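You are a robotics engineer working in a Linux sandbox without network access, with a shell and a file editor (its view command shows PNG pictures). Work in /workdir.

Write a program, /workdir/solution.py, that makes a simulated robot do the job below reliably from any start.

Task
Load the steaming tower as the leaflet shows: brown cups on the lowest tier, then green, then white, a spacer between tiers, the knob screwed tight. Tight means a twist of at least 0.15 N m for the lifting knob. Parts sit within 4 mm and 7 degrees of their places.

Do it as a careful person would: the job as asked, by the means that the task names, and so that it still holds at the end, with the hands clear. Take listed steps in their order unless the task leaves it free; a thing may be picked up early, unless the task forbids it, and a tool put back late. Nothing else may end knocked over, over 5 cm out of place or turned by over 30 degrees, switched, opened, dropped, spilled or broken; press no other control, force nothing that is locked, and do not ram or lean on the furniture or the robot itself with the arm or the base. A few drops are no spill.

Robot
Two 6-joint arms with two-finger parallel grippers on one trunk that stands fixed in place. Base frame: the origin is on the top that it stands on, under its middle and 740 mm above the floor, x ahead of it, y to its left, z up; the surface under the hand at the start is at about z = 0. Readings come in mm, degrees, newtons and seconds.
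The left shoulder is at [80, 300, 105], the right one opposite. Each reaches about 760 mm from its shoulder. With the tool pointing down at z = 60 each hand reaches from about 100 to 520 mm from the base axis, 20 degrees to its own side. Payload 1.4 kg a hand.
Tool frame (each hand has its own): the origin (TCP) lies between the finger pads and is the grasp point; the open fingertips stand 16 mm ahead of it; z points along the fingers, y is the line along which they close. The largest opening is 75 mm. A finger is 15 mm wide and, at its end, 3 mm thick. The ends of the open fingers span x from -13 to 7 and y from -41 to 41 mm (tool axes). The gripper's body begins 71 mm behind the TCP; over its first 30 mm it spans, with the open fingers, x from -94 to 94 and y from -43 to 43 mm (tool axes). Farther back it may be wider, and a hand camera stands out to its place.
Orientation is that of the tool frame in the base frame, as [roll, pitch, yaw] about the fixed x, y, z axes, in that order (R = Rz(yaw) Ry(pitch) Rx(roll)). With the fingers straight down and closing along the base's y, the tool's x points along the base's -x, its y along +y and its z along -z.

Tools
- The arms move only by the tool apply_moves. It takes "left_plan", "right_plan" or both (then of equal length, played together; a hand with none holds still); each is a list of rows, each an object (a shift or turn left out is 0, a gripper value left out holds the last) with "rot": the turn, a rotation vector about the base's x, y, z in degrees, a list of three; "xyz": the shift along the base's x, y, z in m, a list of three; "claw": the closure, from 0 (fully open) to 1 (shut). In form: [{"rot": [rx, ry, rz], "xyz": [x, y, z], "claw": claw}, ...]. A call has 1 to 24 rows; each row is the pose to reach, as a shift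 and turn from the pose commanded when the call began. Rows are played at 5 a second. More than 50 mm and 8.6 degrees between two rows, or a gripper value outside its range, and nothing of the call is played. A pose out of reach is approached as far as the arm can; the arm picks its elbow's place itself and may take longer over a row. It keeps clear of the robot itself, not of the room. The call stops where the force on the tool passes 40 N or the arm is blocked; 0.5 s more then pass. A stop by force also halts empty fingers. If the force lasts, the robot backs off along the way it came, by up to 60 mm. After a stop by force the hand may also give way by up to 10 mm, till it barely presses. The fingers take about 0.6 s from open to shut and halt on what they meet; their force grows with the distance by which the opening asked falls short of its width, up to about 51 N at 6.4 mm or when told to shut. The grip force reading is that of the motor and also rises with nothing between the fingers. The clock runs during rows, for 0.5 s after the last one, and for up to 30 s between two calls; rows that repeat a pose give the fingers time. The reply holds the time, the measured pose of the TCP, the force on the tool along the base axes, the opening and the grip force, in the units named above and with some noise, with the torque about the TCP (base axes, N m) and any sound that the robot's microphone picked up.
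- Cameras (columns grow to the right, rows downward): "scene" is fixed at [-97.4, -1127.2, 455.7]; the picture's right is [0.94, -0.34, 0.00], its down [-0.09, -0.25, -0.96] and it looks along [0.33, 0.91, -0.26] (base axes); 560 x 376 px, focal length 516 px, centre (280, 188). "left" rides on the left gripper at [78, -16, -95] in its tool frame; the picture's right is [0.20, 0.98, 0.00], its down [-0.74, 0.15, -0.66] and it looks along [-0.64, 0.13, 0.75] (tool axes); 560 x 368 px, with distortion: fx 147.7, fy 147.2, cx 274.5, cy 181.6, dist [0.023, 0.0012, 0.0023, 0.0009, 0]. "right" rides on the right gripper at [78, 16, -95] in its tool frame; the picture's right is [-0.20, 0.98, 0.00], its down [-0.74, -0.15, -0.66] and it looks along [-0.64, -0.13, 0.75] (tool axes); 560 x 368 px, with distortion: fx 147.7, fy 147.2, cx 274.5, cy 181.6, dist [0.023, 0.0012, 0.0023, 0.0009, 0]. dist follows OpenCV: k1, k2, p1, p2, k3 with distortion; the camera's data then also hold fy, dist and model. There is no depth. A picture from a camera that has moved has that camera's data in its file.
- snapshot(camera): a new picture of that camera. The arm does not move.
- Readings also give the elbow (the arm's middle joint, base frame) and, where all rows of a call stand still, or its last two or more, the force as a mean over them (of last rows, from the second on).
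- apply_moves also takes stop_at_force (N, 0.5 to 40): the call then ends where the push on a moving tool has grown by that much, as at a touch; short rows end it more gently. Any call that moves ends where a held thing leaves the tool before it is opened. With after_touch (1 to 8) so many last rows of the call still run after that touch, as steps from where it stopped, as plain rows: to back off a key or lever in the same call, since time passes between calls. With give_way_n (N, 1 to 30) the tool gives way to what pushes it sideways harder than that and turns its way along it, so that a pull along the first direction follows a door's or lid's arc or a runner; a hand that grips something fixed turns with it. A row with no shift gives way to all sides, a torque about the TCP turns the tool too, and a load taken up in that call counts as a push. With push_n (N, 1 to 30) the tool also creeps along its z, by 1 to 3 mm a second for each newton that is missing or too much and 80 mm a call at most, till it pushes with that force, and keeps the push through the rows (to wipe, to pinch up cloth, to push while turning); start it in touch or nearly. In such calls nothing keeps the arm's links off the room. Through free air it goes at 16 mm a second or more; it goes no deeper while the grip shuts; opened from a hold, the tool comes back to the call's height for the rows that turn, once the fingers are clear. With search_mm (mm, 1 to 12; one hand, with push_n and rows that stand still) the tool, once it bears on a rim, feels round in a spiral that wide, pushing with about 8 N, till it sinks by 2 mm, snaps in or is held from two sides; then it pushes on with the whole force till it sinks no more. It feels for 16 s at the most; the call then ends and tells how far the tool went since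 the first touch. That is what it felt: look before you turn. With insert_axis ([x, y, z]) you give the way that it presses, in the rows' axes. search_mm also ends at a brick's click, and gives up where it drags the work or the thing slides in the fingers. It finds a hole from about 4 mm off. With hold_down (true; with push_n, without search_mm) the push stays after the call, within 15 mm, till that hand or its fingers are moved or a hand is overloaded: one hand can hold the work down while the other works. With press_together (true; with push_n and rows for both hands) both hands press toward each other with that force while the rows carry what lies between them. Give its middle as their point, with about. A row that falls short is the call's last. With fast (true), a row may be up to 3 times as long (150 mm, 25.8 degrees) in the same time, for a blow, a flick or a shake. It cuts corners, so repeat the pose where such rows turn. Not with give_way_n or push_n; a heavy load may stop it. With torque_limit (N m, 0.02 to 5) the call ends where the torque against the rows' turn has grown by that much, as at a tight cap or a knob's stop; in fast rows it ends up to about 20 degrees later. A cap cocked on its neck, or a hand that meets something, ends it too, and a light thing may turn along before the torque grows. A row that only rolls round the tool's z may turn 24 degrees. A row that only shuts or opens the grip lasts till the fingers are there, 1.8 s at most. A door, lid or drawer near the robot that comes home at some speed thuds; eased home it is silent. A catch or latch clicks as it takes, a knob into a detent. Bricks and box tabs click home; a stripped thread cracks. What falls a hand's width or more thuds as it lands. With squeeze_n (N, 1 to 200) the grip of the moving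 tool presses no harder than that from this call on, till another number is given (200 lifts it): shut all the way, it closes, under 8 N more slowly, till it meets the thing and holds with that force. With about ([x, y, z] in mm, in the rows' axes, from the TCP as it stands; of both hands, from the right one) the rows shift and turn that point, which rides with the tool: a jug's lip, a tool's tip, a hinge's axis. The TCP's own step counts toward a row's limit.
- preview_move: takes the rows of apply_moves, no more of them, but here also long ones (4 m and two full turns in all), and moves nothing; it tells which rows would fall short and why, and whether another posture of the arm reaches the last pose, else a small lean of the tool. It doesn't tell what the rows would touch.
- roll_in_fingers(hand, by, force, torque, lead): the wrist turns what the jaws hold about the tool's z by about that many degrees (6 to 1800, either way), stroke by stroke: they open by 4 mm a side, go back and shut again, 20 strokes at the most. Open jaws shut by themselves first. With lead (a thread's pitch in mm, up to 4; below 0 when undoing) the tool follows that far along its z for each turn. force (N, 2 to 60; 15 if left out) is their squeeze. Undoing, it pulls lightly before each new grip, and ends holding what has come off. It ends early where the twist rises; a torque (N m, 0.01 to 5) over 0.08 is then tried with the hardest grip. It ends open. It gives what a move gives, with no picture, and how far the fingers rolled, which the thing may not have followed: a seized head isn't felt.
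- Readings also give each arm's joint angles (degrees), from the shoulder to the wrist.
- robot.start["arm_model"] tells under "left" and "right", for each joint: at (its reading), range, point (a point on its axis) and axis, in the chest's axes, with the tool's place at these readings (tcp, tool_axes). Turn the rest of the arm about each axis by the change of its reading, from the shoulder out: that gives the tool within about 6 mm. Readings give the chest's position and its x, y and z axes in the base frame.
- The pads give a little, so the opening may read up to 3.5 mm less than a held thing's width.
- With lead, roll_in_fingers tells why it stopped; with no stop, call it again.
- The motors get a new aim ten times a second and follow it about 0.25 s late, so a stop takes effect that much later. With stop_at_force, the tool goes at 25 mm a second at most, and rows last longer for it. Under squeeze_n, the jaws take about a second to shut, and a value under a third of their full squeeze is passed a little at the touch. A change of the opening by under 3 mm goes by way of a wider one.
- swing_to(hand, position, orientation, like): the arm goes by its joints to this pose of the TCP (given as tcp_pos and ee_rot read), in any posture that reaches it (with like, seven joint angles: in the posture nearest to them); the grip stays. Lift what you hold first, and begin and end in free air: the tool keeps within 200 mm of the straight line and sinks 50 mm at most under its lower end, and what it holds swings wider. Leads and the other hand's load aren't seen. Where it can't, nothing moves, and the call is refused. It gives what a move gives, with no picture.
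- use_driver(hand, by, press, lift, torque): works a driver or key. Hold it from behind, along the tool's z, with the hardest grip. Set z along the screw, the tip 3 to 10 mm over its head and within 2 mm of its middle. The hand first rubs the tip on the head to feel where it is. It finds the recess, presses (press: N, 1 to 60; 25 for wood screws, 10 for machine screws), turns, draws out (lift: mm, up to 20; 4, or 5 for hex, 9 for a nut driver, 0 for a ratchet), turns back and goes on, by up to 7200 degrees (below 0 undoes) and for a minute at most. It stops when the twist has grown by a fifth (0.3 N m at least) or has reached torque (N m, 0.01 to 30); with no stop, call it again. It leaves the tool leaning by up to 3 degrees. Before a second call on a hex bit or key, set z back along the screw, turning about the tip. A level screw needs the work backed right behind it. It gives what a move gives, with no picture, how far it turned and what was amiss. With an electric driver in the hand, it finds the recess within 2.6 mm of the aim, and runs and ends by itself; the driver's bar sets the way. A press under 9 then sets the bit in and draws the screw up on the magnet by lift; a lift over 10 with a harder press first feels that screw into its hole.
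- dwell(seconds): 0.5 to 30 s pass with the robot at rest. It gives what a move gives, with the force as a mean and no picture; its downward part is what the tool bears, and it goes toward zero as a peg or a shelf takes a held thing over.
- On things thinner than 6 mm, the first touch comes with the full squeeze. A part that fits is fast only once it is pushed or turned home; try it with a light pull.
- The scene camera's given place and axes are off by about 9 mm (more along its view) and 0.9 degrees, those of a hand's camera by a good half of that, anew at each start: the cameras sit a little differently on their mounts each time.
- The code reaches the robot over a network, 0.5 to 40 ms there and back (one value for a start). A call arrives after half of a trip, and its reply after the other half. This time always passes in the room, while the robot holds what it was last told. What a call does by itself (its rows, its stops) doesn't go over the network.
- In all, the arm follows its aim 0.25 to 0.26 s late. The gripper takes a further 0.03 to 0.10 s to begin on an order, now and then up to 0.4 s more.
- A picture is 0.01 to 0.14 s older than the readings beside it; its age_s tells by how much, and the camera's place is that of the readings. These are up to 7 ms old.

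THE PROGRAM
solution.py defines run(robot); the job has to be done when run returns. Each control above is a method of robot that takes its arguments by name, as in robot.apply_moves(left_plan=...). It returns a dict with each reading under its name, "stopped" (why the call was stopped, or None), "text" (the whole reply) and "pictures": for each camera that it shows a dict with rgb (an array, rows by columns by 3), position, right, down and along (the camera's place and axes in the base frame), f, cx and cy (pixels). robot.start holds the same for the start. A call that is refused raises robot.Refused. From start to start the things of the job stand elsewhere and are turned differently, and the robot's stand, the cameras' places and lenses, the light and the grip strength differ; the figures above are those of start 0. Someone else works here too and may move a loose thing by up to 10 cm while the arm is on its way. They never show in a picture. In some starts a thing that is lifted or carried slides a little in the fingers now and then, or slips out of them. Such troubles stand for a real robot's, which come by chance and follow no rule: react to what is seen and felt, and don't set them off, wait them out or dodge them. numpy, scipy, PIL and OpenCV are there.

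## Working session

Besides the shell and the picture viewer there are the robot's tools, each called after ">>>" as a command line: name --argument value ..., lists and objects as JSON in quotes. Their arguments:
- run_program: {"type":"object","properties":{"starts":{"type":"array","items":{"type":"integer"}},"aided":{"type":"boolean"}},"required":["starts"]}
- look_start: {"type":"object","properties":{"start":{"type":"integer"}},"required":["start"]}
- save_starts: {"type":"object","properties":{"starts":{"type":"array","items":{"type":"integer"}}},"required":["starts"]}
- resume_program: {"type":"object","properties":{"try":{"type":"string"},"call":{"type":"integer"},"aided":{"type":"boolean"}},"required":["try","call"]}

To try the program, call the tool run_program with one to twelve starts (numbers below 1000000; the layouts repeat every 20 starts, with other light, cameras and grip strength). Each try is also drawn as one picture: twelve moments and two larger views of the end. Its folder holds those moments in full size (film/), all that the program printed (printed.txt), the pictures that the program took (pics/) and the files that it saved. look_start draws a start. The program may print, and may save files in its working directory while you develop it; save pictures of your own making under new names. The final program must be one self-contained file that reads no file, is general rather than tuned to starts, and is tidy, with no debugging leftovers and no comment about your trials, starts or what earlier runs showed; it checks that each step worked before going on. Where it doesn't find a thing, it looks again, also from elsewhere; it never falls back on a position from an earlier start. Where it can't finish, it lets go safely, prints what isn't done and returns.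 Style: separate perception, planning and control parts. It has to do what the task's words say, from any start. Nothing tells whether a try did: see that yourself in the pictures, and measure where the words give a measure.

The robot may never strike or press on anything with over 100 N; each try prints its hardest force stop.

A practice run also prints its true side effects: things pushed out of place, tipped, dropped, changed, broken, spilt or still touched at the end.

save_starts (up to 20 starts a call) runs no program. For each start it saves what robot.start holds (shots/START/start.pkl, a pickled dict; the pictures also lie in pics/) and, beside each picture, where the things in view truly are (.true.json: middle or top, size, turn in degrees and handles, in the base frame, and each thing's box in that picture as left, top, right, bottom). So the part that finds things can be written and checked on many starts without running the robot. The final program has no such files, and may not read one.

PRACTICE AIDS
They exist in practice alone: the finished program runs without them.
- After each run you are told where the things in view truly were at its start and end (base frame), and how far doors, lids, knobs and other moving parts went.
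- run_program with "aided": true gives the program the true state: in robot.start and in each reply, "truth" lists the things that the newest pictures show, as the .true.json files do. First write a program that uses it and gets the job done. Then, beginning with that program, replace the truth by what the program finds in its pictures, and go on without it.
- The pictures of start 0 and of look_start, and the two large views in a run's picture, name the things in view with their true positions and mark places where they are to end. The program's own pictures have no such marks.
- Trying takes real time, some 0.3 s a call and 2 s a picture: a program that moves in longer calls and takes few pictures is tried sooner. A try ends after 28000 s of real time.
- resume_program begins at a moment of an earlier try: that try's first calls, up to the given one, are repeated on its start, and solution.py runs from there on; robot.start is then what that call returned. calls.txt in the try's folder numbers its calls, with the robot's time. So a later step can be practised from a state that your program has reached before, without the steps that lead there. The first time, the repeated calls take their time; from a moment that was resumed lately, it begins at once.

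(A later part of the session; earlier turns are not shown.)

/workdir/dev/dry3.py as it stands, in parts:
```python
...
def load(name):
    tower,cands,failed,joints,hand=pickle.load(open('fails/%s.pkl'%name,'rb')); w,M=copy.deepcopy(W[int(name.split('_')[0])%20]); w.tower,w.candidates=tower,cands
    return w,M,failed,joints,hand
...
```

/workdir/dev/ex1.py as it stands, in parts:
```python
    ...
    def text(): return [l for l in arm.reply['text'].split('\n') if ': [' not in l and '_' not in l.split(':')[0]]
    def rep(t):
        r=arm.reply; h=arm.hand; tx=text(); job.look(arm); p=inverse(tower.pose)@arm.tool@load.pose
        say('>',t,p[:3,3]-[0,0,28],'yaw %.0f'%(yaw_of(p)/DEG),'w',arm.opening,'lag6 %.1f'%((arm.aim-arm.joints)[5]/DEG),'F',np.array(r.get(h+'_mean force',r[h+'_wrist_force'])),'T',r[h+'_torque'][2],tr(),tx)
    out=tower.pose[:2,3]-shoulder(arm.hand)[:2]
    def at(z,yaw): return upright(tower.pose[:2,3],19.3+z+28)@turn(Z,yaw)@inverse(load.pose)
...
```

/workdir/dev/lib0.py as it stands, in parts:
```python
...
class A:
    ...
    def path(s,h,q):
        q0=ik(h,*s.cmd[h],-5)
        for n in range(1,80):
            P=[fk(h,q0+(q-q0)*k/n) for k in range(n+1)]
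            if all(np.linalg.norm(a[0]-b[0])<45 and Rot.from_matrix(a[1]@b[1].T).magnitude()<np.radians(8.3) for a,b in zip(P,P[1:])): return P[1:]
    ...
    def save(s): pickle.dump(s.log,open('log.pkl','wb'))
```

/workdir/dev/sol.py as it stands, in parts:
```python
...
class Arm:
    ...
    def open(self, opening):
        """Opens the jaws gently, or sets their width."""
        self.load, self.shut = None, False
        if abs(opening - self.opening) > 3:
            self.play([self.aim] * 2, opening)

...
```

View /workdir/dev/m307.png

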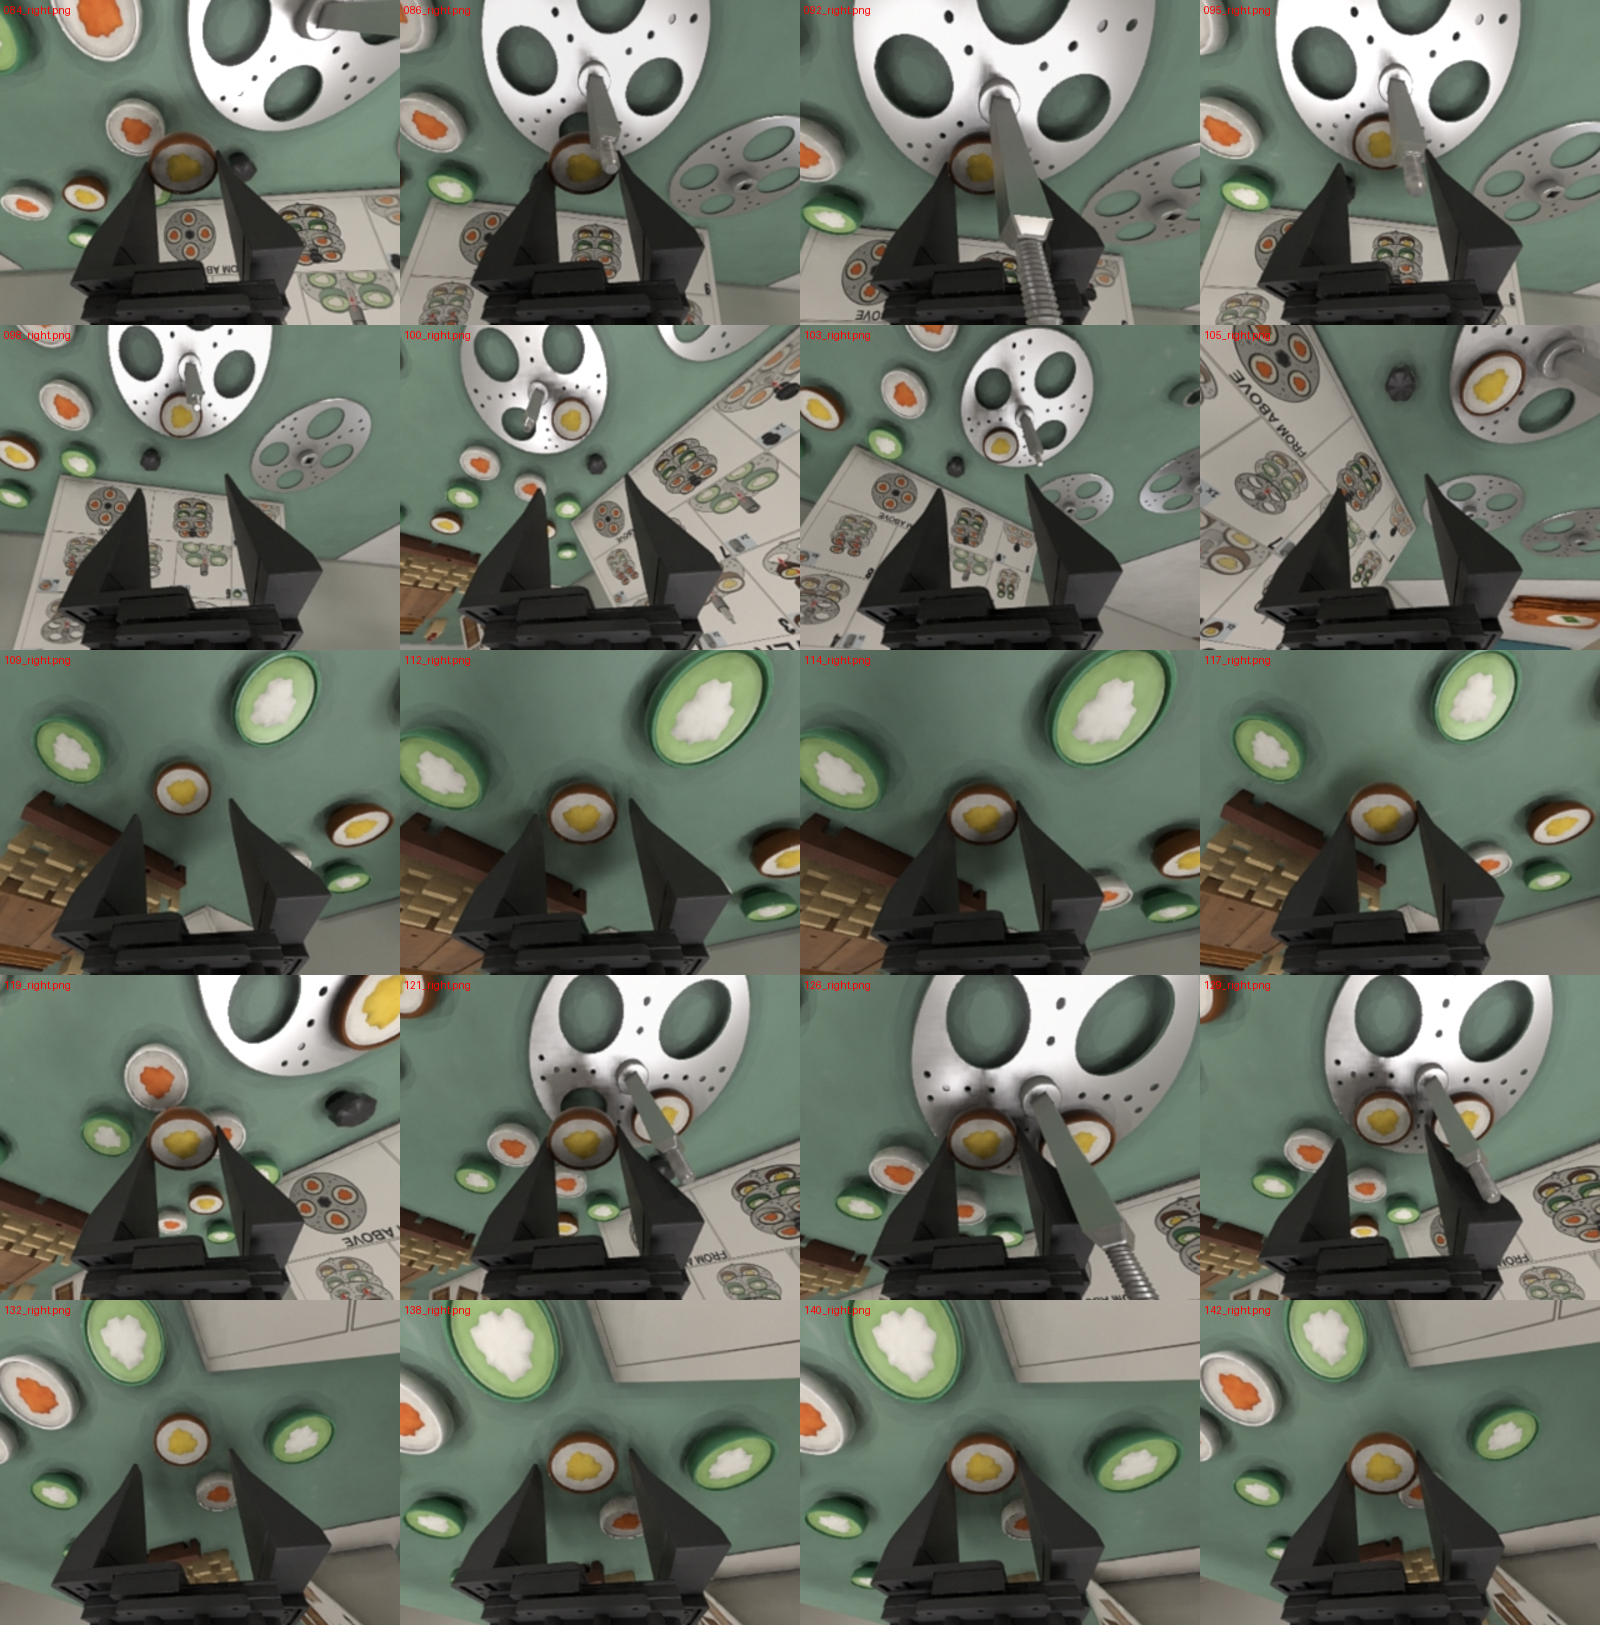

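>>> run_program --starts '[312,313,314,315,316,317,318,319]'

```text
start 312: the program ran to its end; ended at 1240 s after 789 calls; force stops 0; side effects: none; picture: runs/025_start312/film.png
truly, at the start (base frame, mm): tower base middle [313.0, 150.0, 66.0], turned -90.0 degrees; bean cake cup middle [335.0, -167.0, 13.0], turned 145.0 degrees; bean cake cup middle [137.0, 94.0, 13.0], turned -90.0 degrees; bean cake cup middle [499.0, -80.0, 13.0], turned 20.0 degrees; bean cake cup middle [417.0, -82.0, 13.0], turned -121.0 degrees; tier spacer middle [218.0, 260.0, 13.0], turned -109.0 degrees; cup tier middle [437.0, 352.0, 9.0], turned -80.0 degrees; pandan cake cup middle [132.0, -166.0, 13.0], turned 3.0 degrees; pandan cake cup middle [499.0, 3.0, 13.0], turned -27.0 degrees; pandan cake cup middle [335.0, -80.0, 13.0], turned 98.0 degrees; pandan cake cup middle [503.0, -170.0, 13.0], turned -21.0 degrees; tier spacer middle [304.0, 311.0, 13.0], turned -65.0 degrees; cup tier middle [287.0, 513.0, 9.0], turned -98.0 degrees; shrimp cake cup middle [422.0, -184.0, 13.0], turned -88.0 degrees; shrimp cake cup middle [315.0, 7.0, 13.0], turned 44.0 degrees; shrimp cake cup middle [186.0, 15.0, 13.0], turned -12.0 degrees
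truly, at the end (base frame, mm): tower base middle [268.0, 114.0, 66.0], turned -85.0 degrees; bean cake cup middle [273.0, 64.0, 20.0], turned 108.0 degrees; cup tier middle [268.0, 114.0, 67.0], turned -85.0 degrees; pandan cake cup middle [217.0, 108.0, 63.0], turned 150.0 degrees; pandan cake cup middle [272.0, 63.0, 63.0], turned 36.0 degrees; cup tier middle [268.0, 114.0, 110.0], turned -176.0 degrees; shrimp cake cup middle [273.0, 64.0, 106.0], turned -152.0 degrees; shrimp cake cup middle [219.0, 110.0, 106.0], turned 71.0 degrees; shrimp cake cup middle [265.0, 164.0, 106.0], turned 15.0 degrees; shrimp cake cup middle [318.0, 117.0, 106.0], turned -74.0 degrees; lifting knob middle [268.0, 114.0, 133.0], turned -105.0 degrees; long slat middle [343.0, -430.0, 17.0], turned -1.0 degrees; long slat middle [347.0, -382.0, 17.0], turned 0.0 degrees; mould board middle [333.0, -600.0, 13.0], turned -90.0 degrees; long slat middle [351.0, -334.0, 17.0], turned 1.0 degrees; end slat middle [333.0, -280.0, 15.0], turned 0.0 degrees
Step 2: the brown cup has left the fingers.
Step 10: a pose is out of reach.
The tower is loaded and its knob is tight.

start 313: the program ran to its end; ended at 1195 s after 754 calls; force stops 0; side effects: none; picture: runs/025_start313/film.png
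truly, at the start (base frame, mm): tower base middle [238.0, 43.0, 66.0], turned 3.0 degrees; bean cake cup middle [335.0, -267.0, 13.0], turned 145.0 degrees; bean cake cup middle [253.0, -86.0, 13.0], turned -88.0 degrees; bean cake cup middle [507.0, -181.0, 13.0], turned 5.0 degrees; bean cake cup middle [417.0, -182.0, 13.0], turned -121.0 degrees; tier spacer middle [314.0, 172.0, 13.0], turned -111.0 degrees; cup tier middle [439.0, 235.0, 9.0], turned -81.0 degrees; pandan cake cup middle [180.0, -275.0, 13.0], turned 41.0 degrees; pandan cake cup middle [469.0, -22.0, 13.0], turned 2.0 degrees; pandan cake cup middle [335.0, -180.0, 13.0], turned 98.0 degrees; pandan cake cup middle [543.0, -274.0, 13.0], turned 79.0 degrees; tier spacer middle [261.0, 180.0, 13.0], turned -34.0 degrees; cup tier middle [410.0, 453.0, 9.0], turned -74.0 degrees; shrimp cake cup middle [464.0, -267.0, 13.0], turned -84.0 degrees; shrimp cake cup middle [335.0, -97.0, 13.0], turned 51.0 degrees; shrimp cake cup middle [144.0, -144.0, 13.0], turned -73.0 degrees
truly, at the end (base frame, mm): tower base middle [239.0, 44.0, 66.0], turned 0.0 degrees; bean cake cup middle [239.0, -7.0, 20.0], turned -88.0 degrees; bean cake cup middle [189.0, 43.0, 20.0], turned 1.0 degrees; cup tier middle [239.0, 44.0, 67.0], turned -90.0 degrees; pandan cake cup middle [188.0, 43.0, 63.0], turned 93.0 degrees; pandan cake cup middle [238.0, -8.0, 63.0], turned -154.0 degrees; cup tier middle [239.0, 43.0, 110.0], turned 180.0 degrees; shrimp cake cup middle [189.0, 44.0, 106.0], turned -39.0 degrees; shrimp cake cup middle [238.0, -8.0, 106.0], turned 21.0 degrees; shrimp cake cup middle [238.0, 94.0, 106.0], turned -148.0 degrees; shrimp cake cup middle [289.0, 42.0, 106.0], turned 102.0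 degrees; lifting knob middle [239.0, 44.0, 133.0], turned -168.0 degrees; long slat middle [347.0, -482.0, 17.0], turned 0.0 degrees; long slat middle [351.0, -434.0, 17.0], turned 1.0 degrees; long slat middle [343.0, -530.0, 17.0], turned -1.0 degrees; end slat middle [333.0, -380.0, 15.0], turned 0.0 degrees
Step 8: the green cup has left the fingers.
Step 10: the green cup has left the fingers.
The tower is loaded and its knob is tight.

start 314: the program ran to its end; ended at 1182 s after 759 calls; force stops 0; side effects: none; picture: runs/025_start314/film.png
truly, at the start (base frame, mm): tower base middle [321.0, 43.0, 66.0], turned -89.0 degrees; bean cake cup middle [333.0, -302.0, 13.0], turned 151.0 degrees; bean cake cup middle [161.0, 22.0, 13.0], turned -104.0 degrees; bean cake cup middle [499.0, -180.0, 13.0], turned 20.0 degrees; bean cake cup middle [417.0, -182.0, 13.0], turned -121.0 degrees; tier spacer middle [235.0, 182.0, 13.0], turned -94.0 degrees; cup tier middle [438.0, 250.0, 9.0], turned -78.0 degrees; pandan cake cup middle [217.0, -280.0, 13.0], turned 36.0 degrees; pandan cake cup middle [499.0, -97.0, 13.0], turned -27.0 degrees; pandan cake cup middle [245.0, -92.0, 13.0], turned 73.0 degrees; pandan cake cup middle [628.0, -204.0, 13.0], turned 84.0 degrees; tier spacer middle [148.0, 112.0, 13.0], turned -60.0 degrees; cup tier middle [221.0, 391.0, 9.0], turned -78.0 degrees; shrimp cake cup middle [472.0, -273.0, 13.0], turned -69.0 degrees; shrimp cake cup middle [335.0, -97.0, 13.0], turned 51.0 degrees; shrimp cake cup middle [145.0, -135.0, 13.0], turned -57.0 degrees
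truly, at the end (base frame, mm): tower base middle [321.0, 42.0, 66.0], turned -92.0 degrees; cup tier middle [321.0, 42.0, 67.0], turned -91.0 degrees; pandan cake cup middle [321.0, 93.0, 63.0], turned 158.0 degrees; cup tier middle [321.0, 42.0, 110.0], turned -91.0 degrees; shrimp cake cup middle [321.0, -7.0, 106.0], turned -26.0 degrees; shrimp cake cup middle [271.0, 44.0, 106.0], turned -124.0 degrees; shrimp cake cup middle [323.0, 93.0, 106.0], turned -126.0 degrees; shrimp cake cup middle [372.0, 42.0, 106.0], turned 66.0 degrees; lifting knob middle [321.0, 42.0, 133.0], turned -128.0 degrees; long slat middle [347.0, -482.0, 17.0], turned 0.0 degrees; long slat middle [343.0, -530.0, 17.0], turned -1.0 degrees; long slat middle [351.0, -434.0, 17.0], turned 1.0 degrees; end slat middle [333.0, -380.0, 15.0], turned 0.0 degrees; mould board middle [333.0, -700.0, 13.0], turned -90.0 degrees; folded orange t-shirt middle [266.0, 805.0, 31.0], turned -89.0 degrees; folded orange t-shirt middle [258.0, 797.0, 10.0], turned -91.0 degrees
The tower is loaded and its knob is tight.

start 315: the program ran to its end; ended at 1054 s after 696 calls; force stops 0; side effects: none; picture: runs/025_start315/film.png
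truly, at the start (base frame, mm): tower base middle [313.0, -150.0, 66.0], turned -90.0 degrees; bean cake cup middle [333.0, -481.0, 13.0], turned 140.0 degrees; bean cake cup middle [138.0, -168.0, 13.0], turned -52.0 degrees; bean cake cup middle [534.0, -393.0, 13.0], turned 5.0 degrees; bean cake cup middle [417.0, -382.0, 13.0], turned -121.0 degrees; tier spacer middle [307.0, -38.0, 13.0], turned 3.0 degrees; cup tier middle [438.0, 50.0, 9.0], turned -78.0 degrees; pandan cake cup middle [146.0, -388.0, 13.0], turned -21.0 degrees; pandan cake cup middle [454.0, -210.0, 13.0], turned 2.0 degrees; pandan cake cup middle [335.0, -380.0, 13.0], turned 98.0 degrees; pandan cake cup middle [516.0, -499.0, 13.0], turned -19.0 degrees; tier spacer middle [252.0, -30.0, 13.0], turned -123.0 degrees; cup tier middle [341.0, 219.0, 9.0], turned -127.0 degrees; shrimp cake cup middle [435.0, -478.0, 13.0], turned -82.0 degrees; shrimp cake cup middle [281.0, -292.0, 13.0], turned 40.0 degrees; shrimp cake cup middle [234.0, -397.0, 13.0], turned -30.0 degrees
truly, at the end (base frame, mm): tower base middle [313.0, -150.0, 66.0], turned -90.0 degrees; bean cake cup middle [313.0, -100.0, 20.0], turned -146.0 degrees; bean cake cup middle [264.0, -149.0, 20.0], turned -114.0 degrees; tier spacer middle [312.0, -150.0, 89.0], turned -88.0 degrees; cup tier middle [312.0, -150.0, 67.0], turned -92.0 degrees; pandan cake cup middle [261.0, -148.0, 63.0], turned -8.0 degrees; pandan cake cup middle [361.0, -151.0, 63.0], turned -45.0 degrees; pandan cake cup middle [314.0, -99.0, 63.0], turned 149.0 degrees; cup tier middle [313.0, -150.0, 110.0], turned 179.0 degrees; shrimp cake cup middle [263.0, -149.0, 106.0], turned -15.0 degrees; shrimp cake cup middle [312.0, -200.0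, 106.0], turned 92.0 degrees; shrimp cake cup middle [313.0, -101.0, 106.0], turned 36.0 degrees; shrimp cake cup middle [362.0, -150.0, 106.0], turned -147.0 degrees; lifting knob middle [313.0, -150.0, 133.0], turned -24.0 degrees; end slat middle [333.0, -580.0, 15.0], turned 0.0 degrees; long slat middle [351.0, -634.0, 17.0], turned 1.0 degrees
Step 8: the hand does not get to its place.
Step 11: the spacer is not where it was.
The tower is loaded and its knob is tight.

start 316: the program ran to its end; ended at 1109 s after 720 calls; force stops 0; side effects: none; picture: runs/025_start316/film.png
truly, at the start (base frame, mm): tower base middle [308.0, -47.0, 66.0], turned -89.0 degrees; bean cake cup middle [335.0, -367.0, 13.0], turned 145.0 degrees; bean cake cup middle [173.0, -138.0, 13.0], turned -62.0 degrees; bean cake cup middle [507.0, -287.0, 13.0], turned -7.0 degrees; bean cake cup middle [417.0, -282.0, 13.0], turned -121.0 degrees; tier spacer middle [135.0, -67.0, 13.0], turned -122.0 degrees; cup tier middle [438.0, 150.0, 9.0], turned -78.0 degrees; pandan cake cup middle [162.0, -305.0, 13.0], turned -27.0 degrees; pandan cake cup middle [499.0, -197.0, 13.0], turned -27.0 degrees; pandan cake cup middle [335.0, -280.0, 13.0], turned 98.0 degrees; pandan cake cup middle [519.0, -399.0, 13.0], turned 77.0 degrees; tier spacer middle [249.0, 65.0, 13.0], turned -121.0 degrees; cup tier middle [262.0, 314.0, 9.0], turned -105.0 degrees; shrimp cake cup middle [423.0, -383.0, 13.0], turned -62.0 degrees; shrimp cake cup middle [325.0, -180.0, 13.0], turned 27.0 degrees; shrimp cake cup middle [250.0, -287.0, 13.0], turned -44.0 degrees
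truly, at the end (base frame, mm): tower base middle [308.0, -48.0, 66.0], turned -90.0 degrees; bean cake cup middle [307.0, 1.0, 20.0], turned -62.0 degrees; bean cake cup middle [257.0, -48.0, 20.0], turned -141.0 degrees; cup tier middle [307.0, -48.0, 67.0], turned -91.0 degrees; pandan cake cup middle [307.0, 1.0, 63.0], turned 137.0 degrees; pandan cake cup middle [256.0, -48.0, 63.0], turned 77.0 degrees; pandan cake cup middle [357.0, -49.0, 63.0], turned 135.0 degrees; pandan cake cup middle [306.0, -99.0, 63.0], turned -89.0 degrees; cup tier middle [307.0, -48.0, 110.0], turned -89.0 degrees; shrimp cake cup middle [356.0, -46.0, 106.0], turned 88.0 degrees; shrimp cake cup middle [306.0, 2.0, 106.0], turned -160.0 degrees; shrimp cake cup middle [309.0, -99.0, 106.0], turned -6.0 degrees; shrimp cake cup middle [258.0, -47.0, 106.0], turned -130.0 degrees; lifting knob middle [308.0, -48.0, 133.0], turned 13.0 degrees; end slat middle [333.0, -480.0, 15.0], turned 0.0 degrees; long slat middle [351.0, -534.0, 17.0], turned 1.0 degrees
The tower is loaded and its knob is tight.

start 317: the program ran to its end; ended at 1097 s after 702 calls; force stops 0; side effects: none; picture: runs/025_start317/film.png
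truly, at the start (base frame, mm): tower base middle [313.0, -50.0, 66.0], turned -90.0 degrees; bean cake cup middle [335.0, -367.0, 13.0], turned 145.0 degrees; bean cake cup middle [156.0, -84.0, 13.0], turned -57.0 degrees; bean cake cup middle [499.0, -280.0, 13.0], turned 20.0 degrees; bean cake cup middle [417.0, -282.0, 13.0], turned -121.0 degrees; tier spacer middle [266.0, 73.0, 13.0], turned -125.0 degrees; cup tier middle [438.0, 150.0, 9.0], turned -78.0 degrees; pandan cake cup middle [242.0, -408.0, 13.0], turned 0.0 degrees; pandan cake cup middle [493.0, -183.0, 13.0], turned -162.0 degrees; pandan cake cup middle [335.0, -280.0, 13.0], turned 98.0 degrees; pandan cake cup middle [584.0, -306.0, 13.0], turned 66.0 degrees; tier spacer middle [198.0, 117.0, 13.0], turned -100.0 degrees; cup tier middle [252.0, 263.0, 9.0], turned -73.0 degrees; shrimp cake cup middle [481.0, -391.0, 13.0], turned -91.0 degrees; shrimp cake cup middle [320.0, -186.0, 13.0], turned 52.0 degrees; shrimp cake cup middle [227.0, -203.0, 13.0], turned 81.0 degrees
truly, at the end (base frame, mm): tower base middle [312.0, -50.0, 66.0], turned -95.0 degrees; bean cake cup middle [316.0, -1.0, 20.0], turned -153.0 degrees; bean cake cup middle [262.0, -46.0, 20.0], turned -108.0 degrees; bean cake cup middle [360.0, -55.0, 20.0], turned -77.0 degrees; cup tier middle [312.0, -50.0, 67.0], turned -96.0 degrees; pandan cake cup middle [317.0, -1.0, 63.0], turned 76.0 degrees; pandan cake cup middle [306.0, -100.0, 63.0], turned -2.0 degrees; pandan cake cup middle [361.0, -56.0, 63.0], turned 131.0 degrees; pandan cake cup middle [262.0, -46.0, 63.0], turned -75.0 degrees; cup tier middle [312.0, -50.0, 110.0], turned 174.0 degrees; shrimp cake cup middle [317.0, 1.0, 106.0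], turned -30.0 degrees; shrimp cake cup middle [361.0, -56.0, 106.0], turned 30.0 degrees; shrimp cake cup middle [261.0, -46.0, 106.0], turned 135.0 degrees; shrimp cake cup middle [305.0, -100.0, 106.0], turned -164.0 degrees; lifting knob middle [312.0, -50.0, 133.0], turned 171.0 degrees; end slat middle [333.0, -480.0, 15.0], turned 0.0 degrees
Step 2: the brown cup is not where it was.
The tower is loaded and its knob is tight.

start 318: the program crashed; ended at 516 s after 337 calls; force stops 0; side effects: tower spacer2 is still touched; tower spacer2 does not stay where it was left; picture: runs/025_start318/film.png
truly, at the start (base frame, mm): tower base middle [337.0, -54.0, 66.0], turned -93.0 degrees; bean cake cup middle [335.0, -377.0, 13.0], turned -43.0 degrees; bean cake cup middle [168.0, -175.0, 13.0], turned -76.0 degrees; bean cake cup middle [499.0, -280.0, 13.0], turned 20.0 degrees; bean cake cup middle [417.0, -282.0, 13.0], turned -121.0 degrees; tier spacer middle [142.0, -18.0, 13.0], turned -99.0 degrees; cup tier middle [402.0, 149.0, 9.0], turned -83.0 degrees; pandan cake cup middle [202.0, -398.0, 13.0], turned 15.0 degrees; pandan cake cup middle [499.0, -197.0, 13.0], turned -27.0 degrees; pandan cake cup middle [335.0, -277.0, 13.0], turned 93.0 degrees; pandan cake cup middle [605.0, -330.0, 13.0], turned 92.0 degrees; tier spacer middle [144.0, 96.0, 13.0], turned 55.0 degrees; cup tier middle [219.0, 350.0, 9.0], turned 179.0 degrees; shrimp cake cup middle [463.0, -379.0, 13.0], turned -42.0 degrees; shrimp cake cup middle [299.0, -193.0, 13.0], turned 59.0 degrees; shrimp cake cup middle [205.0, -263.0, 13.0], turned -71.0 degrees
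truly, at the end (base frame, mm): tower base middle [203.0, 107.0, 66.0], turned -59.0 degrees; bean cake cup middle [160.0, 80.0, 20.0], turned 123.0 degrees; bean cake cup middle [229.0, 63.0, 20.0], turned -105.0 degrees; bean cake cup middle [178.0, 150.0, 20.0], turned 125.0 degrees; bean cake cup middle [247.0, 131.0, 20.0], turned -52.0 degrees; cup tier middle [402.0, 149.0, 9.0], turned -83.0 degrees; pandan cake cup middle [228.0, 61.0, 63.0], turned 164.0 degrees; pandan cake cup middle [159.0, 82.0, 63.0], turned 99.0 degrees; pandan cake cup middle [248.0, 129.0, 63.0], turned 176.0 degrees; pandan cake cup middle [180.0, 150.0, 63.0], turned 16.0 degrees; tier spacer middle [199.0, 107.0, 126.0], turned 62.0 degrees; cup tier middle [203.0, 107.0, 68.0], turned -61.0 degrees; shrimp cake cup middle [463.0, -379.0, 13.0], turned -42.0 degrees; shrimp cake cup middle [299.0, -193.0, 13.0], turned 59.0 degrees; shrimp cake cup middle [205.0, -263.0, 13.0], turned -71.0 degrees; shrimp cake cup middle [398.0, -187.0, 13.0], turned -177.0 degrees
back (most recent call last):
  File "<frozen runpy>", line 203, in _run_module_as_main
  File "<frozen runpy>", line 88, in _run_code
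  File "solution.py", line 2388, in run
    job.leave()
    ~~~~~~~~~^^
  File "solution.py", line 2373, in leave
    step()
    ~~~~^^
  File "solution.py", line 2335, in recover
    arm.rise(max((170 if near_tower else 80) - arm.tool[2, 3], 0))
    ~~~~~~~~^^^^^^^^^^^^^^^^^^^^^^^^^^^^^^^^^^^^^^^^^^^^^^^^^^^^^^
  File "solution.py", line 1896, in rise
    self.glide(raised(self.tool, by), pace=0.3, lean=most_lean(self.load))
    ~~~~~~~~~~^^^^^^^^^^^^^^^^^^^^^^^^^^^^^^^^^^^^^^^^^^^^^^^^^^^^^^^^^^^^
  File "solution.py", line 1862, in glide
    self.follow([*path[:-1], self.posture(pose, lean)], pace, free)
    ~~~~~~~~~~~^^^^^^^^^^^^^^^^^^^^^^^^^^^^^^^^^^^^^^^^^^^^^^^^^^^^
  File "solution.py", line 1826, in follow
    self.follow([*path[1:][along[1:] < along[-1] / 2], middle], pace, free)
    ~~~~~~~~~~~^^^^^^^^^^^^^^^^^^^^^^^^^^^^^^^^^^^^^^^^^^^^^^^^^^^^^^^^^^^^
  File "solution.py", line 1826, in follow
    self.follow([*path[1:][along[1:] < along[-1] / 2], middle], pace, free)
    ~~~~~~~~~~~^^^^^^^^^^^^^^^^^^^^^^^^^^^^^^^^^^^^^^^^^^^^^^^^^^^^^^^^^^^^
  File "solution.py", line 1826, in follow
    self.follow([*path[1:][along[1:] < along[-1] / 2], middle], pace, free)
    ~~~~~~~~~~~^^^^^^^^^^^^^^^^^^^^^^^^^^^^^^^^^^^^^^^^^^^^^^^^^^^^^^^^^^^^
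  [Previous line repeated 983 more times]
  File "solution.py", line 1812, in follow
    along = np.r_[0, np.cumsum(self.strides(forward(self.hand, path)) + 1e-9)]
                               ~~~~~~~~~~~~^^^^^^^^^^^^^^^^^^^^^^^^^^
  File "solution.py", line 1831, in strides
    steps = gap(poses[:-1], poses[1:])
  File "solution.py", line 64, in gap
    between = inverse(a) @ b
              ~~~~~~~^^^
  File "solution.py", line 48, in inverse
    return np.linalg.inv(pose)
           ~~~~~~~~~~~~~^^^^^^
    t, result_t = _commonType(a)
                  ~~~~~~~~~~~^^^
    if isComplexType(type_):
       ~~~~~~~~~~~~~^^^^^^^
RecursionError: maximum recursion depth exceeded

start 319: the program ran to its end; ended at 1015 s after 671 calls; force stops 0; side effects: none; picture: runs/025_start319/film.png
truly, at the start (base frame, mm): tower base middle [228.0, -56.0, 66.0], turned 89.0 degrees; bean cake cup middle [335.0, -367.0, 13.0], turned 145.0 degrees; bean cake cup middle [208.0, -189.0, 13.0], turned -101.0 degrees; bean cake cup middle [524.0, -286.0, 13.0], turned 12.0 degrees; bean cake cup middle [417.0, -282.0, 13.0], turned -121.0 degrees; tier spacer middle [274.0, 67.0, 13.0], turned -52.0 degrees; cup tier middle [432.0, 141.0, 9.0], turned -84.0 degrees; pandan cake cup middle [156.0, -287.0, 13.0], turned -19.0 degrees; pandan cake cup middle [499.0, -197.0, 13.0], turned -27.0 degrees; pandan cake cup middle [335.0, -280.0, 13.0], turned 98.0 degrees; pandan cake cup middle [540.0, -385.0, 13.0], turned 78.0 degrees; tier spacer middle [178.0, 86.0, 13.0], turned -56.0 degrees; cup tier middle [274.0, 311.0, 9.0], turned -105.0 degrees; shrimp cake cup middle [456.0, -365.0, 13.0], turned -89.0 degrees; shrimp cake cup middle [335.0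, -197.0, 13.0], turned 51.0 degrees; shrimp cake cup middle [248.0, -284.0, 13.0], turned -45.0 degrees
truly, at the end (base frame, mm): tower base middle [228.0, -56.0, 66.0], turned 88.0 degrees; bean cake cup middle [228.0, -6.0, 20.0], turned -141.0 degrees; bean cake cup middle [178.0, -53.0, 20.0], turned -132.0 degrees; cup tier middle [228.0, -56.0, 67.0], turned -92.0 degrees; pandan cake cup middle [177.0, -56.0, 63.0], turned 128.0 degrees; pandan cake cup middle [278.0, -58.0, 63.0], turned -104.0 degrees; pandan cake cup middle [229.0, -7.0, 63.0], turned 171.0 degrees; pandan cake cup middle [225.0, -106.0, 63.0], turned 144.0 degrees; cup tier middle [228.0, -56.0, 110.0], turned -93.0 degrees; shrimp cake cup middle [279.0, -58.0, 106.0], turned -31.0 degrees; shrimp cake cup middle [230.0, -6.0, 106.0], turned 93.0 degrees; shrimp cake cup middle [226.0, -105.0, 106.0], turned -3.0 degrees; shrimp cake cup middle [177.0, -53.0, 106.0], turned -146.0 degrees; lifting knob middle [228.0, -56.0, 133.0], turned 176.0 degrees; end slat middle [333.0, -480.0, 15.0], turned 0.0 degrees; long slat middle [351.0, -534.0, 17.0], turned 1.0 degrees
The tower is loaded and its knob is tight.
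```

View /workdir/runs/025_start318/film.png

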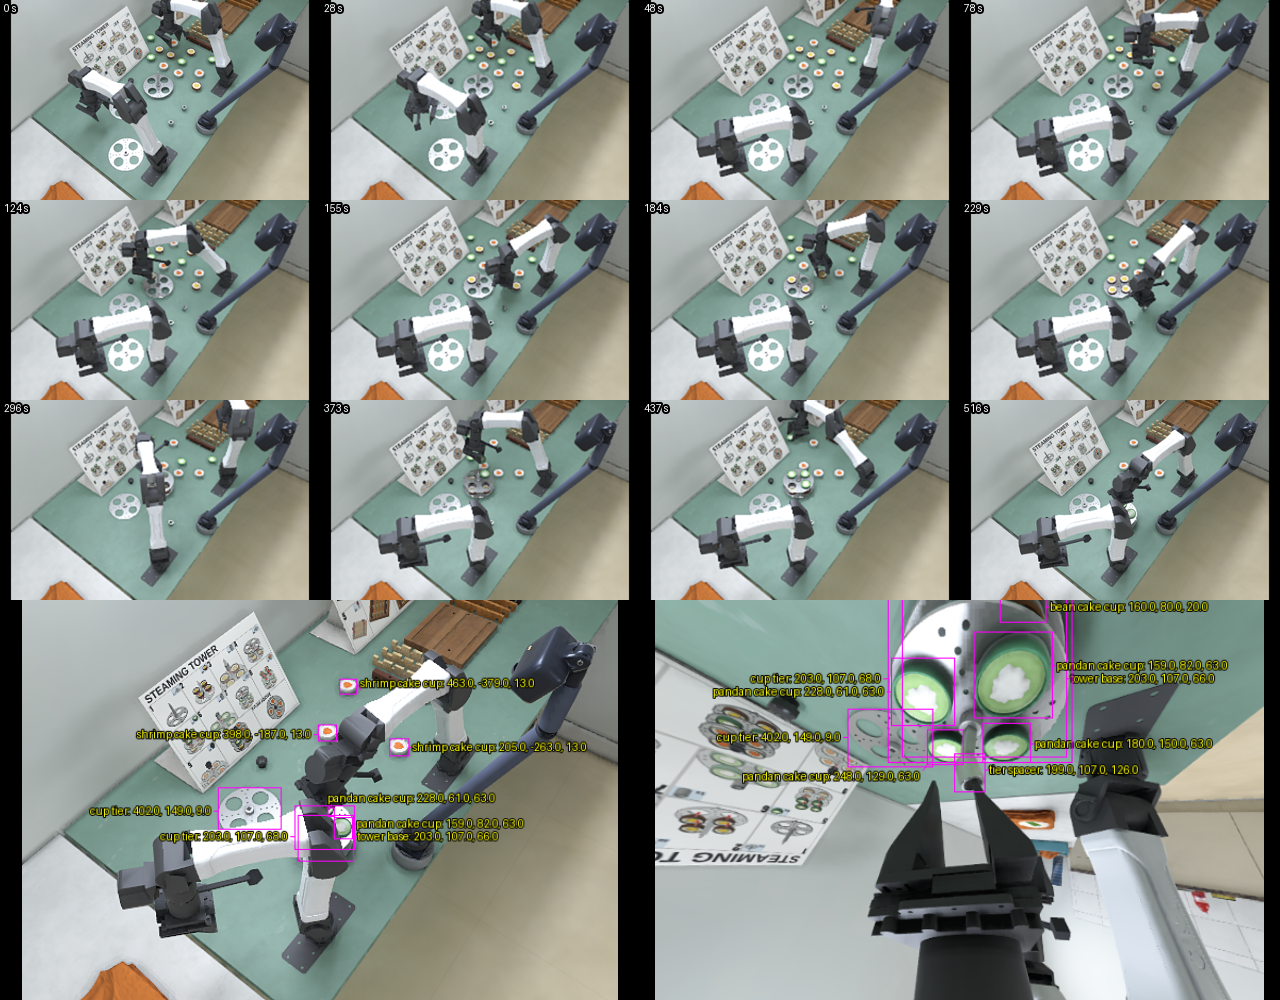

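```bash
cd /workdir; head -60 runs/025_start318/printed.txt | cut -c1-200; tail -50 runs/025_start318/calls.txt | tr '\n' ';'; echo; ls runs/025_start318/pics/*.png | tail -25 | xargs -n1 basename | tr '\n' ' '; cat src/50_control.py
```

```text
Step 8: the green cup is not where it was.
Step 11: the spacer does not reach its seat.
Step 11: the spacer has left the fingers.
Traceback (most recent call last):
  File "solution.py", line 2384, in run
    job.work()
    ~~~~~~~~^^
  File "solution.py", line 2348, in work
    self.recover()
    ~~~~~~~~~~~~^^
  File "solution.py", line 2335, in recover
    arm.rise(max((170 if near_tower else 80) - arm.tool[2, 3], 0))
    ~~~~~~~~^^^^^^^^^^^^^^^^^^^^^^^^^^^^^^^^^^^^^^^^^^^^^^^^^^^^^^
  File "solution.py", line 1896, in rise
    self.glide(raised(self.tool, by), pace=0.3, lean=most_lean(self.load))
    ~~~~~~~~~~^^^^^^^^^^^^^^^^^^^^^^^^^^^^^^^^^^^^^^^^^^^^^^^^^^^^^^^^^^^^
  File "solution.py", line 1862, in glide
    self.follow([*path[:-1], self.posture(pose, lean)], pace, free)
    ~~~~~~~~~~~^^^^^^^^^^^^^^^^^^^^^^^^^^^^^^^^^^^^^^^^^^^^^^^^^^^^
  File "solution.py", line 1826, in follow
    self.follow([*path[1:][along[1:] < along[-1] / 2], middle], pace, free)
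    ~~~~~~~~~~~^^^^^^^^^^^^^^^^^^^^^^^^^^^^^^^^^^^^^^^^^^^^^^^^^^^^^^^^^^^^
  File "solution.py", line 1826, in follow
    self.follow([*path[1:][along[1:] < along[-1] / 2], middle], pace, free)
    ~~~~~~~~~~~^^^^^^^^^^^^^^^^^^^^^^^^^^^^^^^^^^^^^^^^^^^^^^^^^^^^^^^^^^^^
  File "solution.py", line 1826, in follow
    self.follow([*path[1:][along[1:] < along[-1] / 2], middle], pace, free)
    ~~~~~~~~~~~^^^^^^^^^^^^^^^^^^^^^^^^^^^^^^^^^^^^^^^^^^^^^^^^^^^^^^^^^^^^
  File "solution.py", line 1812, in follow
    along = np.r_[0, np.cumsum(self.strides(forward(self.hand, path)) + 1e-9)]
                               ~~~~~~~~~~~~^^^^^^^^^^^^^^^^^^^^^^^^^^
  File "solution.py", line 1831, in strides
    steps = gap(poses[:-1], poses[1:])
  File "solution.py", line 64, in gap
    between = inverse(a) @ b
              ~~~~~~~^^^
  File "solution.py", line 48, in inverse
    return np.linalg.inv(pose)
           ~~~~~~~~~~~~~^^^^^^
RecursionError: maximum recursion depth exceeded

During handling of the above exception, another exception occurred:

Traceback (most recent call last):
  File "solution.py", line 2388, in run
    job.leave()
    ~~~~~~~~~^^
  File "solution.py", line 2373, in leave
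    step()
288 436.5 s snapshot;289 437.7 s apply_moves;290 440.2 s apply_moves;291 440.2 s snapshot;292 442.2 s apply_moves;293 442.2 s snapshot;294 447.5 s apply_moves;295 451.6 s apply_moves;296 455.8 s apply_moves;297 459.9 s apply_moves;298 459.9 s snapshot;299 462.6 s apply_moves;300 462.6 s snapshot;301 464.2 s apply_moves;302 465.3 s apply_moves;303 466.7 s apply_moves;304 467.8 s apply_moves;305 467.8 s snapshot;306 469.0 s apply_moves;307 470.5 s apply_moves;308 470.5 s snapshot;309 475.7 s apply_moves;310 478.4 s apply_moves;311 478.4 s snapshot;312 480.8 s apply_moves;313 482.7 s apply_moves;314 482.7 s snapshot;315 483.8 s apply_moves;316 485.0 s apply_moves;317 486.9 s apply_moves;318 486.9 s snapshot;319 488.9 s apply_moves;320 488.9 s snapshot;321 492.5 s apply_moves;322 492.5 s snapshot;323 494.5 s apply_moves;324 494.5 s snapshot;325 496.1 s apply_moves;326 497.2 s apply_moves;327 499.1 s apply_moves;328 499.2 s snapshot;329 500.9 s apply_moves;330 500.9 s snapshot;331 502.3 s apply_moves;332 502.3 s snapshot;333 503.6 s apply_moves;334 503.7 s snapshot;335 505.6 s apply_moves;336 515.0 s apply_moves;337 516.1 s apply_moves;
297_right.png 299_right.png 301_right.png 304_right.png 306_right.png 313_right.png 316_right.png 320_right.png 325_right.png 328_right.png 330_right.png 336_right.png 338_right.png 343_right.png 346_right.png 349_right.png 352_right.png 357_right.png 359_right.png 361_right.png 363_right.png 367_right.png 369_right.png 371_right.png 373_right.png 
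# ======================================================================================
# Control
# ======================================================================================

MISS_WEIGHTS = np.array([1, 1, 0.4, 0.5 / DEG, 0.5 / DEG, 0.6 / DEG])


class Arm:
    """Moves one arm along joint paths, leading each joint by what friction and load hold it back."""

    STIFFNESS = np.repeat([80.0, 10.0], 3)      # N m per radian of lead
    FRICTION = np.repeat([0.54, 0.09], 3)       # N m, without load
    JERK = np.array([0.06, 0.09, 0.12, 0.1, 0.1, 0.1]) * DEG
    FULL_OPENING, ROWS, ROW_SHIFT, ROW_TURN = 75.0, 24, 48.0, 8.4 * DEG

    def __init__(self, robot, hand):
        self.robot, self.hand = robot, hand
        self.read(robot.start)
        self.aim = self.joints.copy()
        self.bias, self.drag = np.zeros(6), np.zeros(6)
        self.model = ArmModel(hand, self.joints)
        self.load = None        # the held part, with its pose in the tool frame
        self.source = None      # where that part was taken
        self.shut = False

    def read(self, reply):
        pose = shift(*reply[f"{self.hand}_tcp_pos"])
        pose[:3, :3] = Rotation.from_euler("xyz", reply[f"{self.hand}_ee_rot"], degrees=True).as_matrix()
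        self.joints = backward(self.hand, pose)
        self.opening = reply[f"{self.hand}_width"]
        self.reply = reply

    @property
    def tool(self):
        return self.model.tool(self.joints, self.joints - self.aim)

    def holding_at(self, pose):
        """The tool pose that has the held part at a pose."""
        return pose @ inverse(self.load.pose)

    def swing(self, aim):
        """Goes to joint angles through free air, which also makes the commanded pose known."""
        pose = forward(self.hand, aim)
        angles = Rotation.from_matrix(pose[:3, :3]).as_euler("xyz", degrees=True)
        self.read(self.robot.swing_to(hand=self.hand, position=pose[:3, 3].tolist(), orientation=angles.tolist()))
        self.aim = np.array(self.joints if self.reply["stopped"] else aim)

    def play(self, aims, opening=None, **options):
        """Commands a row for each set of joint angles; tells whether the robot took them as they were."""
        start, poses = forward(self.hand, self.aim), forward(self.hand, np.array(aims))
        spins = Rotation.from_matrix(poses[:, :3, :3] @ start[:3, :3].T).as_rotvec(degrees=True)
        rows = [{"xyz": ((pose - start)[:3, 3] / 1000).tolist(), "rot": spin.tolist()}
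                for pose, spin in zip(poses, spins)]
        if opening is not None:
            rows = [{**row, "claw": float(np.clip(1 - opening / self.FULL_OPENING, 0, 1))} for row in rows]
        self.read(self.robot.apply_moves(**{f"{self.hand}_plan": rows}, **options))
        way_back, self.aim = [*aims[::-1], self.aim], np.array(aims[-1])
        stopped, short = self.reply["stopped"], "out of reach" in self.reply["text"]
        if stopped or short:
            self.retake(way_back)
        if self.load and (self.opening < 0.7 * GRIPS[self.load.kind].width or "left the tool" in (stopped or "")):
            kind, self.load = self.load.kind, None
            raise Hitch(f"the {kind} has left the fingers")
        if stopped:
            raise Hitch(stopped)
        return not short

    def retake(self, way_back=()):
        """Makes the commanded pose known again after the robot has changed it."""
        for aim in (self.joints + self.band(self.joints)[0], *way_back):
            with contextlib.suppress(self.robot.Refused):
                if norm((chain(aim) - chain(self.joints))[:3, 3]) < 50:
                    return self.swing(aim)
        self.aim = self.joints.copy()

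    def band(self, joints):
        """Middle and half width of the leads at which the joints stay at rest."""
        heights = chain(joints[..., None, :] + 1e-3 * np.eye(7, 6, -1))[..., 2, 3]
        burden = (WEIGHT[self.load.kind] if self.load else 0) * (heights[..., :1] - heights[..., 1:])
        friction = self.FRICTION + 0.14 * abs(gravity_torques(joints) + burden)
        return self.bias - burden / self.STIFFNESS, self.drag + friction / self.STIFFNESS

    def leads(self, joints):
        """How far the command must be ahead of each step of a path; idle joints are eased off."""
        middle, half = self.band(self.joints)
        ways = [np.clip((self.aim - self.joints - middle) / half, -0.35, 0.35)]
        for step in np.diff(joints, axis=0, prepend=[self.joints]):
            ways.append(np.clip(ways[-1] + step / (0.04 * DEG), -1, 1))
        middle, half = self.band(joints)
        return middle + np.array(ways[1:]) * half, ways[-1]

    def follow(self, path, pace=1.0, free=True):
        """Moves along a joint path, easing in and out, and comes to rest.

        What a move through free air leaves undone corrects the later leads."""
        path = np.vstack([self.joints, path])
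        if np.isnan(path).any():
            raise Hitch("a pose is out of reach")
        along = np.r_[0, np.cumsum(self.strides(forward(self.hand, path)) + 1e-9)]
        for count in range(int(1.3 * along[-1] / pace) + 1, self.ROWS - 1):
            speed = np.minimum(np.minimum(np.arange(count) + 1, np.arange(count)[::-1] + 0.4), 3)
            stops = along[-1] * np.cumsum(speed) / speed.sum()
            joints = np.array([np.interp(stops, along, angles) for angles in path.T]).T
            leads, ways = self.leads(joints)
            aims = np.clip(joints + leads, JOINT_LOW, JOINT_HIGH)
            if self.strides(forward(self.hand, np.vstack([self.aim, aims]))).max() < 1:
                free &= self.play([*aims, aims[-1], aims[-1]])
                undone = np.clip(joints[-1] - self.joints, -DEG, DEG) * (free & (abs(ways) == 1))
                self.bias = np.clip(self.bias + 0.2 * undone, -0.6 * DEG, 0.6 * DEG)
                self.drag = np.clip(self.drag + 0.1 * undone * ways, -0.25 * DEG, 0.6 * DEG)
                return
        middle = np.array([np.interp(along[-1] / 2, along, angles) for angles in path.T])
        self.follow([*path[1:][along[1:] < along[-1] / 2], middle], pace, free)
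        self.follow(path[along > along[-1] / 2], pace, free)

    def strides(self, poses):
        """The steps between poses, in rows of the greatest length."""
        steps = gap(poses[:-1], poses[1:])
        return np.maximum(norm(steps[:, :3]) / self.ROW_SHIFT, norm(steps[:, 3:]) / self.ROW_TURN)

    def miss(self, pose, tool=None):
        """The shift of the held part's foot (or the TCP) and the turn by which the tool is off a pose."""
        tool = self.tool if tool is None else tool
        point = self.load.pose @ [0, 0, -FACE[self.load.kind], 1] if self.load else np.eye(4)[3]
        spin = Rotation.from_matrix((tool @ inverse(pose))[..., :3, :3]).as_rotvec()
        return np.concatenate([((tool - pose) @ point)[..., :3], spin], axis=-1)

    def posture(self, pose, lean):
        """Joint angles for a tool pose. Joints move in jerks, so as few as possible are stirred."""
        joints = reach(self.model, pose[None], lean)[0]
        if np.isnan(joints).any():
            raise Hitch("a pose is out of reach")
        misses = self.miss(pose, self.model.tool(joints + 1e-4 * np.eye(7, 6, -1))) * MISS_WEIGHTS
        effect, rest = (misses[1:] - misses[0]).T / 1e-4, np.r_[misses[0, :3], 0, 0, 0]
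        here, options = self.joints + self.model.play(self.joints - self.aim), []
        for stirred in map(np.array, itertools.product((False, True), repeat=6)):
            step = np.where(stirred, 0, here - joints)
            step[stirred] = np.linalg.lstsq(effect[:, stirred], -rest - effect @ step, rcond=None)[0]
            cost = ((rest + effect @ step) ** 2).sum() + ((effect * self.JERK * stirred) ** 2).sum()
            goal = joints + step - self.model.play(np.sign(here - joints - step))
            options.append((cost, np.where(stirred, goal, self.joints)))
        return min(options, key=lambda option: option[0])[1]

    def glide(self, pose, pace=0.25, lean=3 * DEG, free=True):
        """Moves straight to a tool pose."""
        step = gap(self.tool, pose)
        shares = np.linspace(0, 1, int(norm(step[:3]) / 12) + 2)[1:]
        path = reach(self.model, np.array([self.tool @ twist(share * step) for share in shares]), 40 * DEG)
        self.follow([*path[:-1], self.posture(pose, lean)], pace, free)

    def settle(self, pose, within, tries=4, lean=3 * DEG):
        """Glides to a pose and corrects until the miss is small."""
        for _ in range(tries):
            if norm((self.miss(pose) * MISS_WEIGHTS)[[0, 1, 2, 5]]) > within:
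                self.glide(pose, lean=lean)
        if norm(self.miss(pose)[:3]) > 8:
            raise Hitch("the hand does not get to its place")

    def nod(self, by, free=True):
        """Raises or lowers the tool by the shoulder alone, which keeps all other joints exactly in place."""
        self.follow([nodded(self.joints, by)], 0.2, free)

    def feel_down(self):
        """Presses down lightly and feels round until the held part sinks."""
        self.read(self.robot.apply_moves(**{f"{self.hand}_plan": [{}] * 2}, push_n=6, search_mm=4,
                                         insert_axis=[0, 0, -1]))
        self.retake()

    def wind(self, tools, twists):
        """Turns the tool through poses, a little at a time, adding the twist that each step takes to
        a list. Ends, and tells so, when that has grown to a tight screw's and stays there."""
        path = reach(self.model, tools, 3 * DEG)

        def is_tight(stretch):
            self.follow(stretch, free=False)
            twists.append((self.reply[f"{self.hand}_torque"][2] + (self.STIFFNESS * (self.aim - self.joints))[5]) / 2)
            grown = np.array(twists[-3:]) - np.median(twists)
            return grown[-1] > 1.5 * TIGHT or grown.min() > TIGHT

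        return any(is_tight(path[k:k + 3]) and is_tight(path[k + 3:k + 4]) for k in range(1, len(path) - 3, 3))

    def rise(self, by):
        self.glide(raised(self.tool, by), pace=0.3, lean=most_lean(self.load))

    def open(self, opening):
        """Opens the jaws gently, or sets their width."""
        self.load, self.shut = None, False
        if abs(opening - self.opening) > 3:
            self.play([self.aim] * 2, opening)

    def let_go(self):
        if self.shut:
            self.open(max(self.opening, GRIPS["spacer"].width) + RELEASE + 1)

    def hold(self, kind, pose):
        """Notes that the shut jaws hold a part, which they have centred."""
        self.load, self.source = Part(kind, inverse(self.tool) @ pose), pose[:3, 3]
        self.load.pose[1, 3] = 0

    def close(self, squeeze):
        self.shut = True
        self.play([self.aim] * 3, 0.0, squeeze_n=squeeze)

    def shoot(self):
        picture = self.robot.snapshot(camera=self.hand)["pictures"][self.hand]
        return Shot(self.hand, picture["rgb"], self.joints, self.joints - self.aim, self.opening)
```

```bash
cd /workdir; python - <<'E'
import glob,os,json
from PIL import Image, ImageDraw
fs=sorted(glob.glob('runs/025_start318/pics/*.png'))[-12:]
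ims=[]
for f in fs:
    j=json.load(open(f[:-3]+'json')); print(os.path.basename(f),{k:j[k] for k in j if k in('position','along','time_s')})
    im=Image.open(f).convert('RGB').crop((150,40,430,270)).resize((532,437),Image.BICUBIC); ImageDraw.Draw(im).text((4,4),os.path.basename(f),fill='red'); ims.append(im)
w,h=ims[0].size
M=Image.new('RGB',(3*w,4*h))
for i,im in enumerate(ims): M.paste(im,((i%3)*w,(i//3)*h))
M.save('dev/m318.png')
E
```

```text
343_right.png {'position': [356.9, -48.5, 193.4], 'along': [-0.1655, 0.4387, -0.8833]}
346_right.png {'position': [356.1, -52.1, 225.2], 'along': [-0.1585, 0.4515, -0.878]}
349_right.png {'position': [101.7, 16.2, 150.9], 'along': [0.3148, 0.7407, -0.5936]}
352_right.png {'position': [100.1, 15.4, 112.0], 'along': [0.3013, 0.7477, -0.5917]}
357_right.png {'position': [101.0, 17.2, 111.1], 'along': [0.3028, 0.7542, -0.5826]}
359_right.png {'position': [101.8, 16.2, 155.9], 'along': [0.3086, 0.7495, -0.5857]}
361_right.png {'position': [217.2, -55.0, 252.1], 'along': [0.5594, 0.5999, -0.5719]}
363_right.png {'position': [255.3, -108.3, 254.1], 'along': [0.6731, 0.4454, -0.5903]}
367_right.png {'position': [253.7, -103.7, 216.5], 'along': [0.6615, 0.4432, -0.6049]}
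369_right.png {'position': [250.7, -107.0, 192.8], 'along': [0.6836, 0.4487, -0.5757]}
371_right.png {'position': [250.6, -106.5, 192.0], 'along': [0.6815, 0.4496, -0.5774]}
373_right.png {'position': [251.1, -106.8, 192.0], 'along': [0.68, 0.4523, -0.5772]}
```

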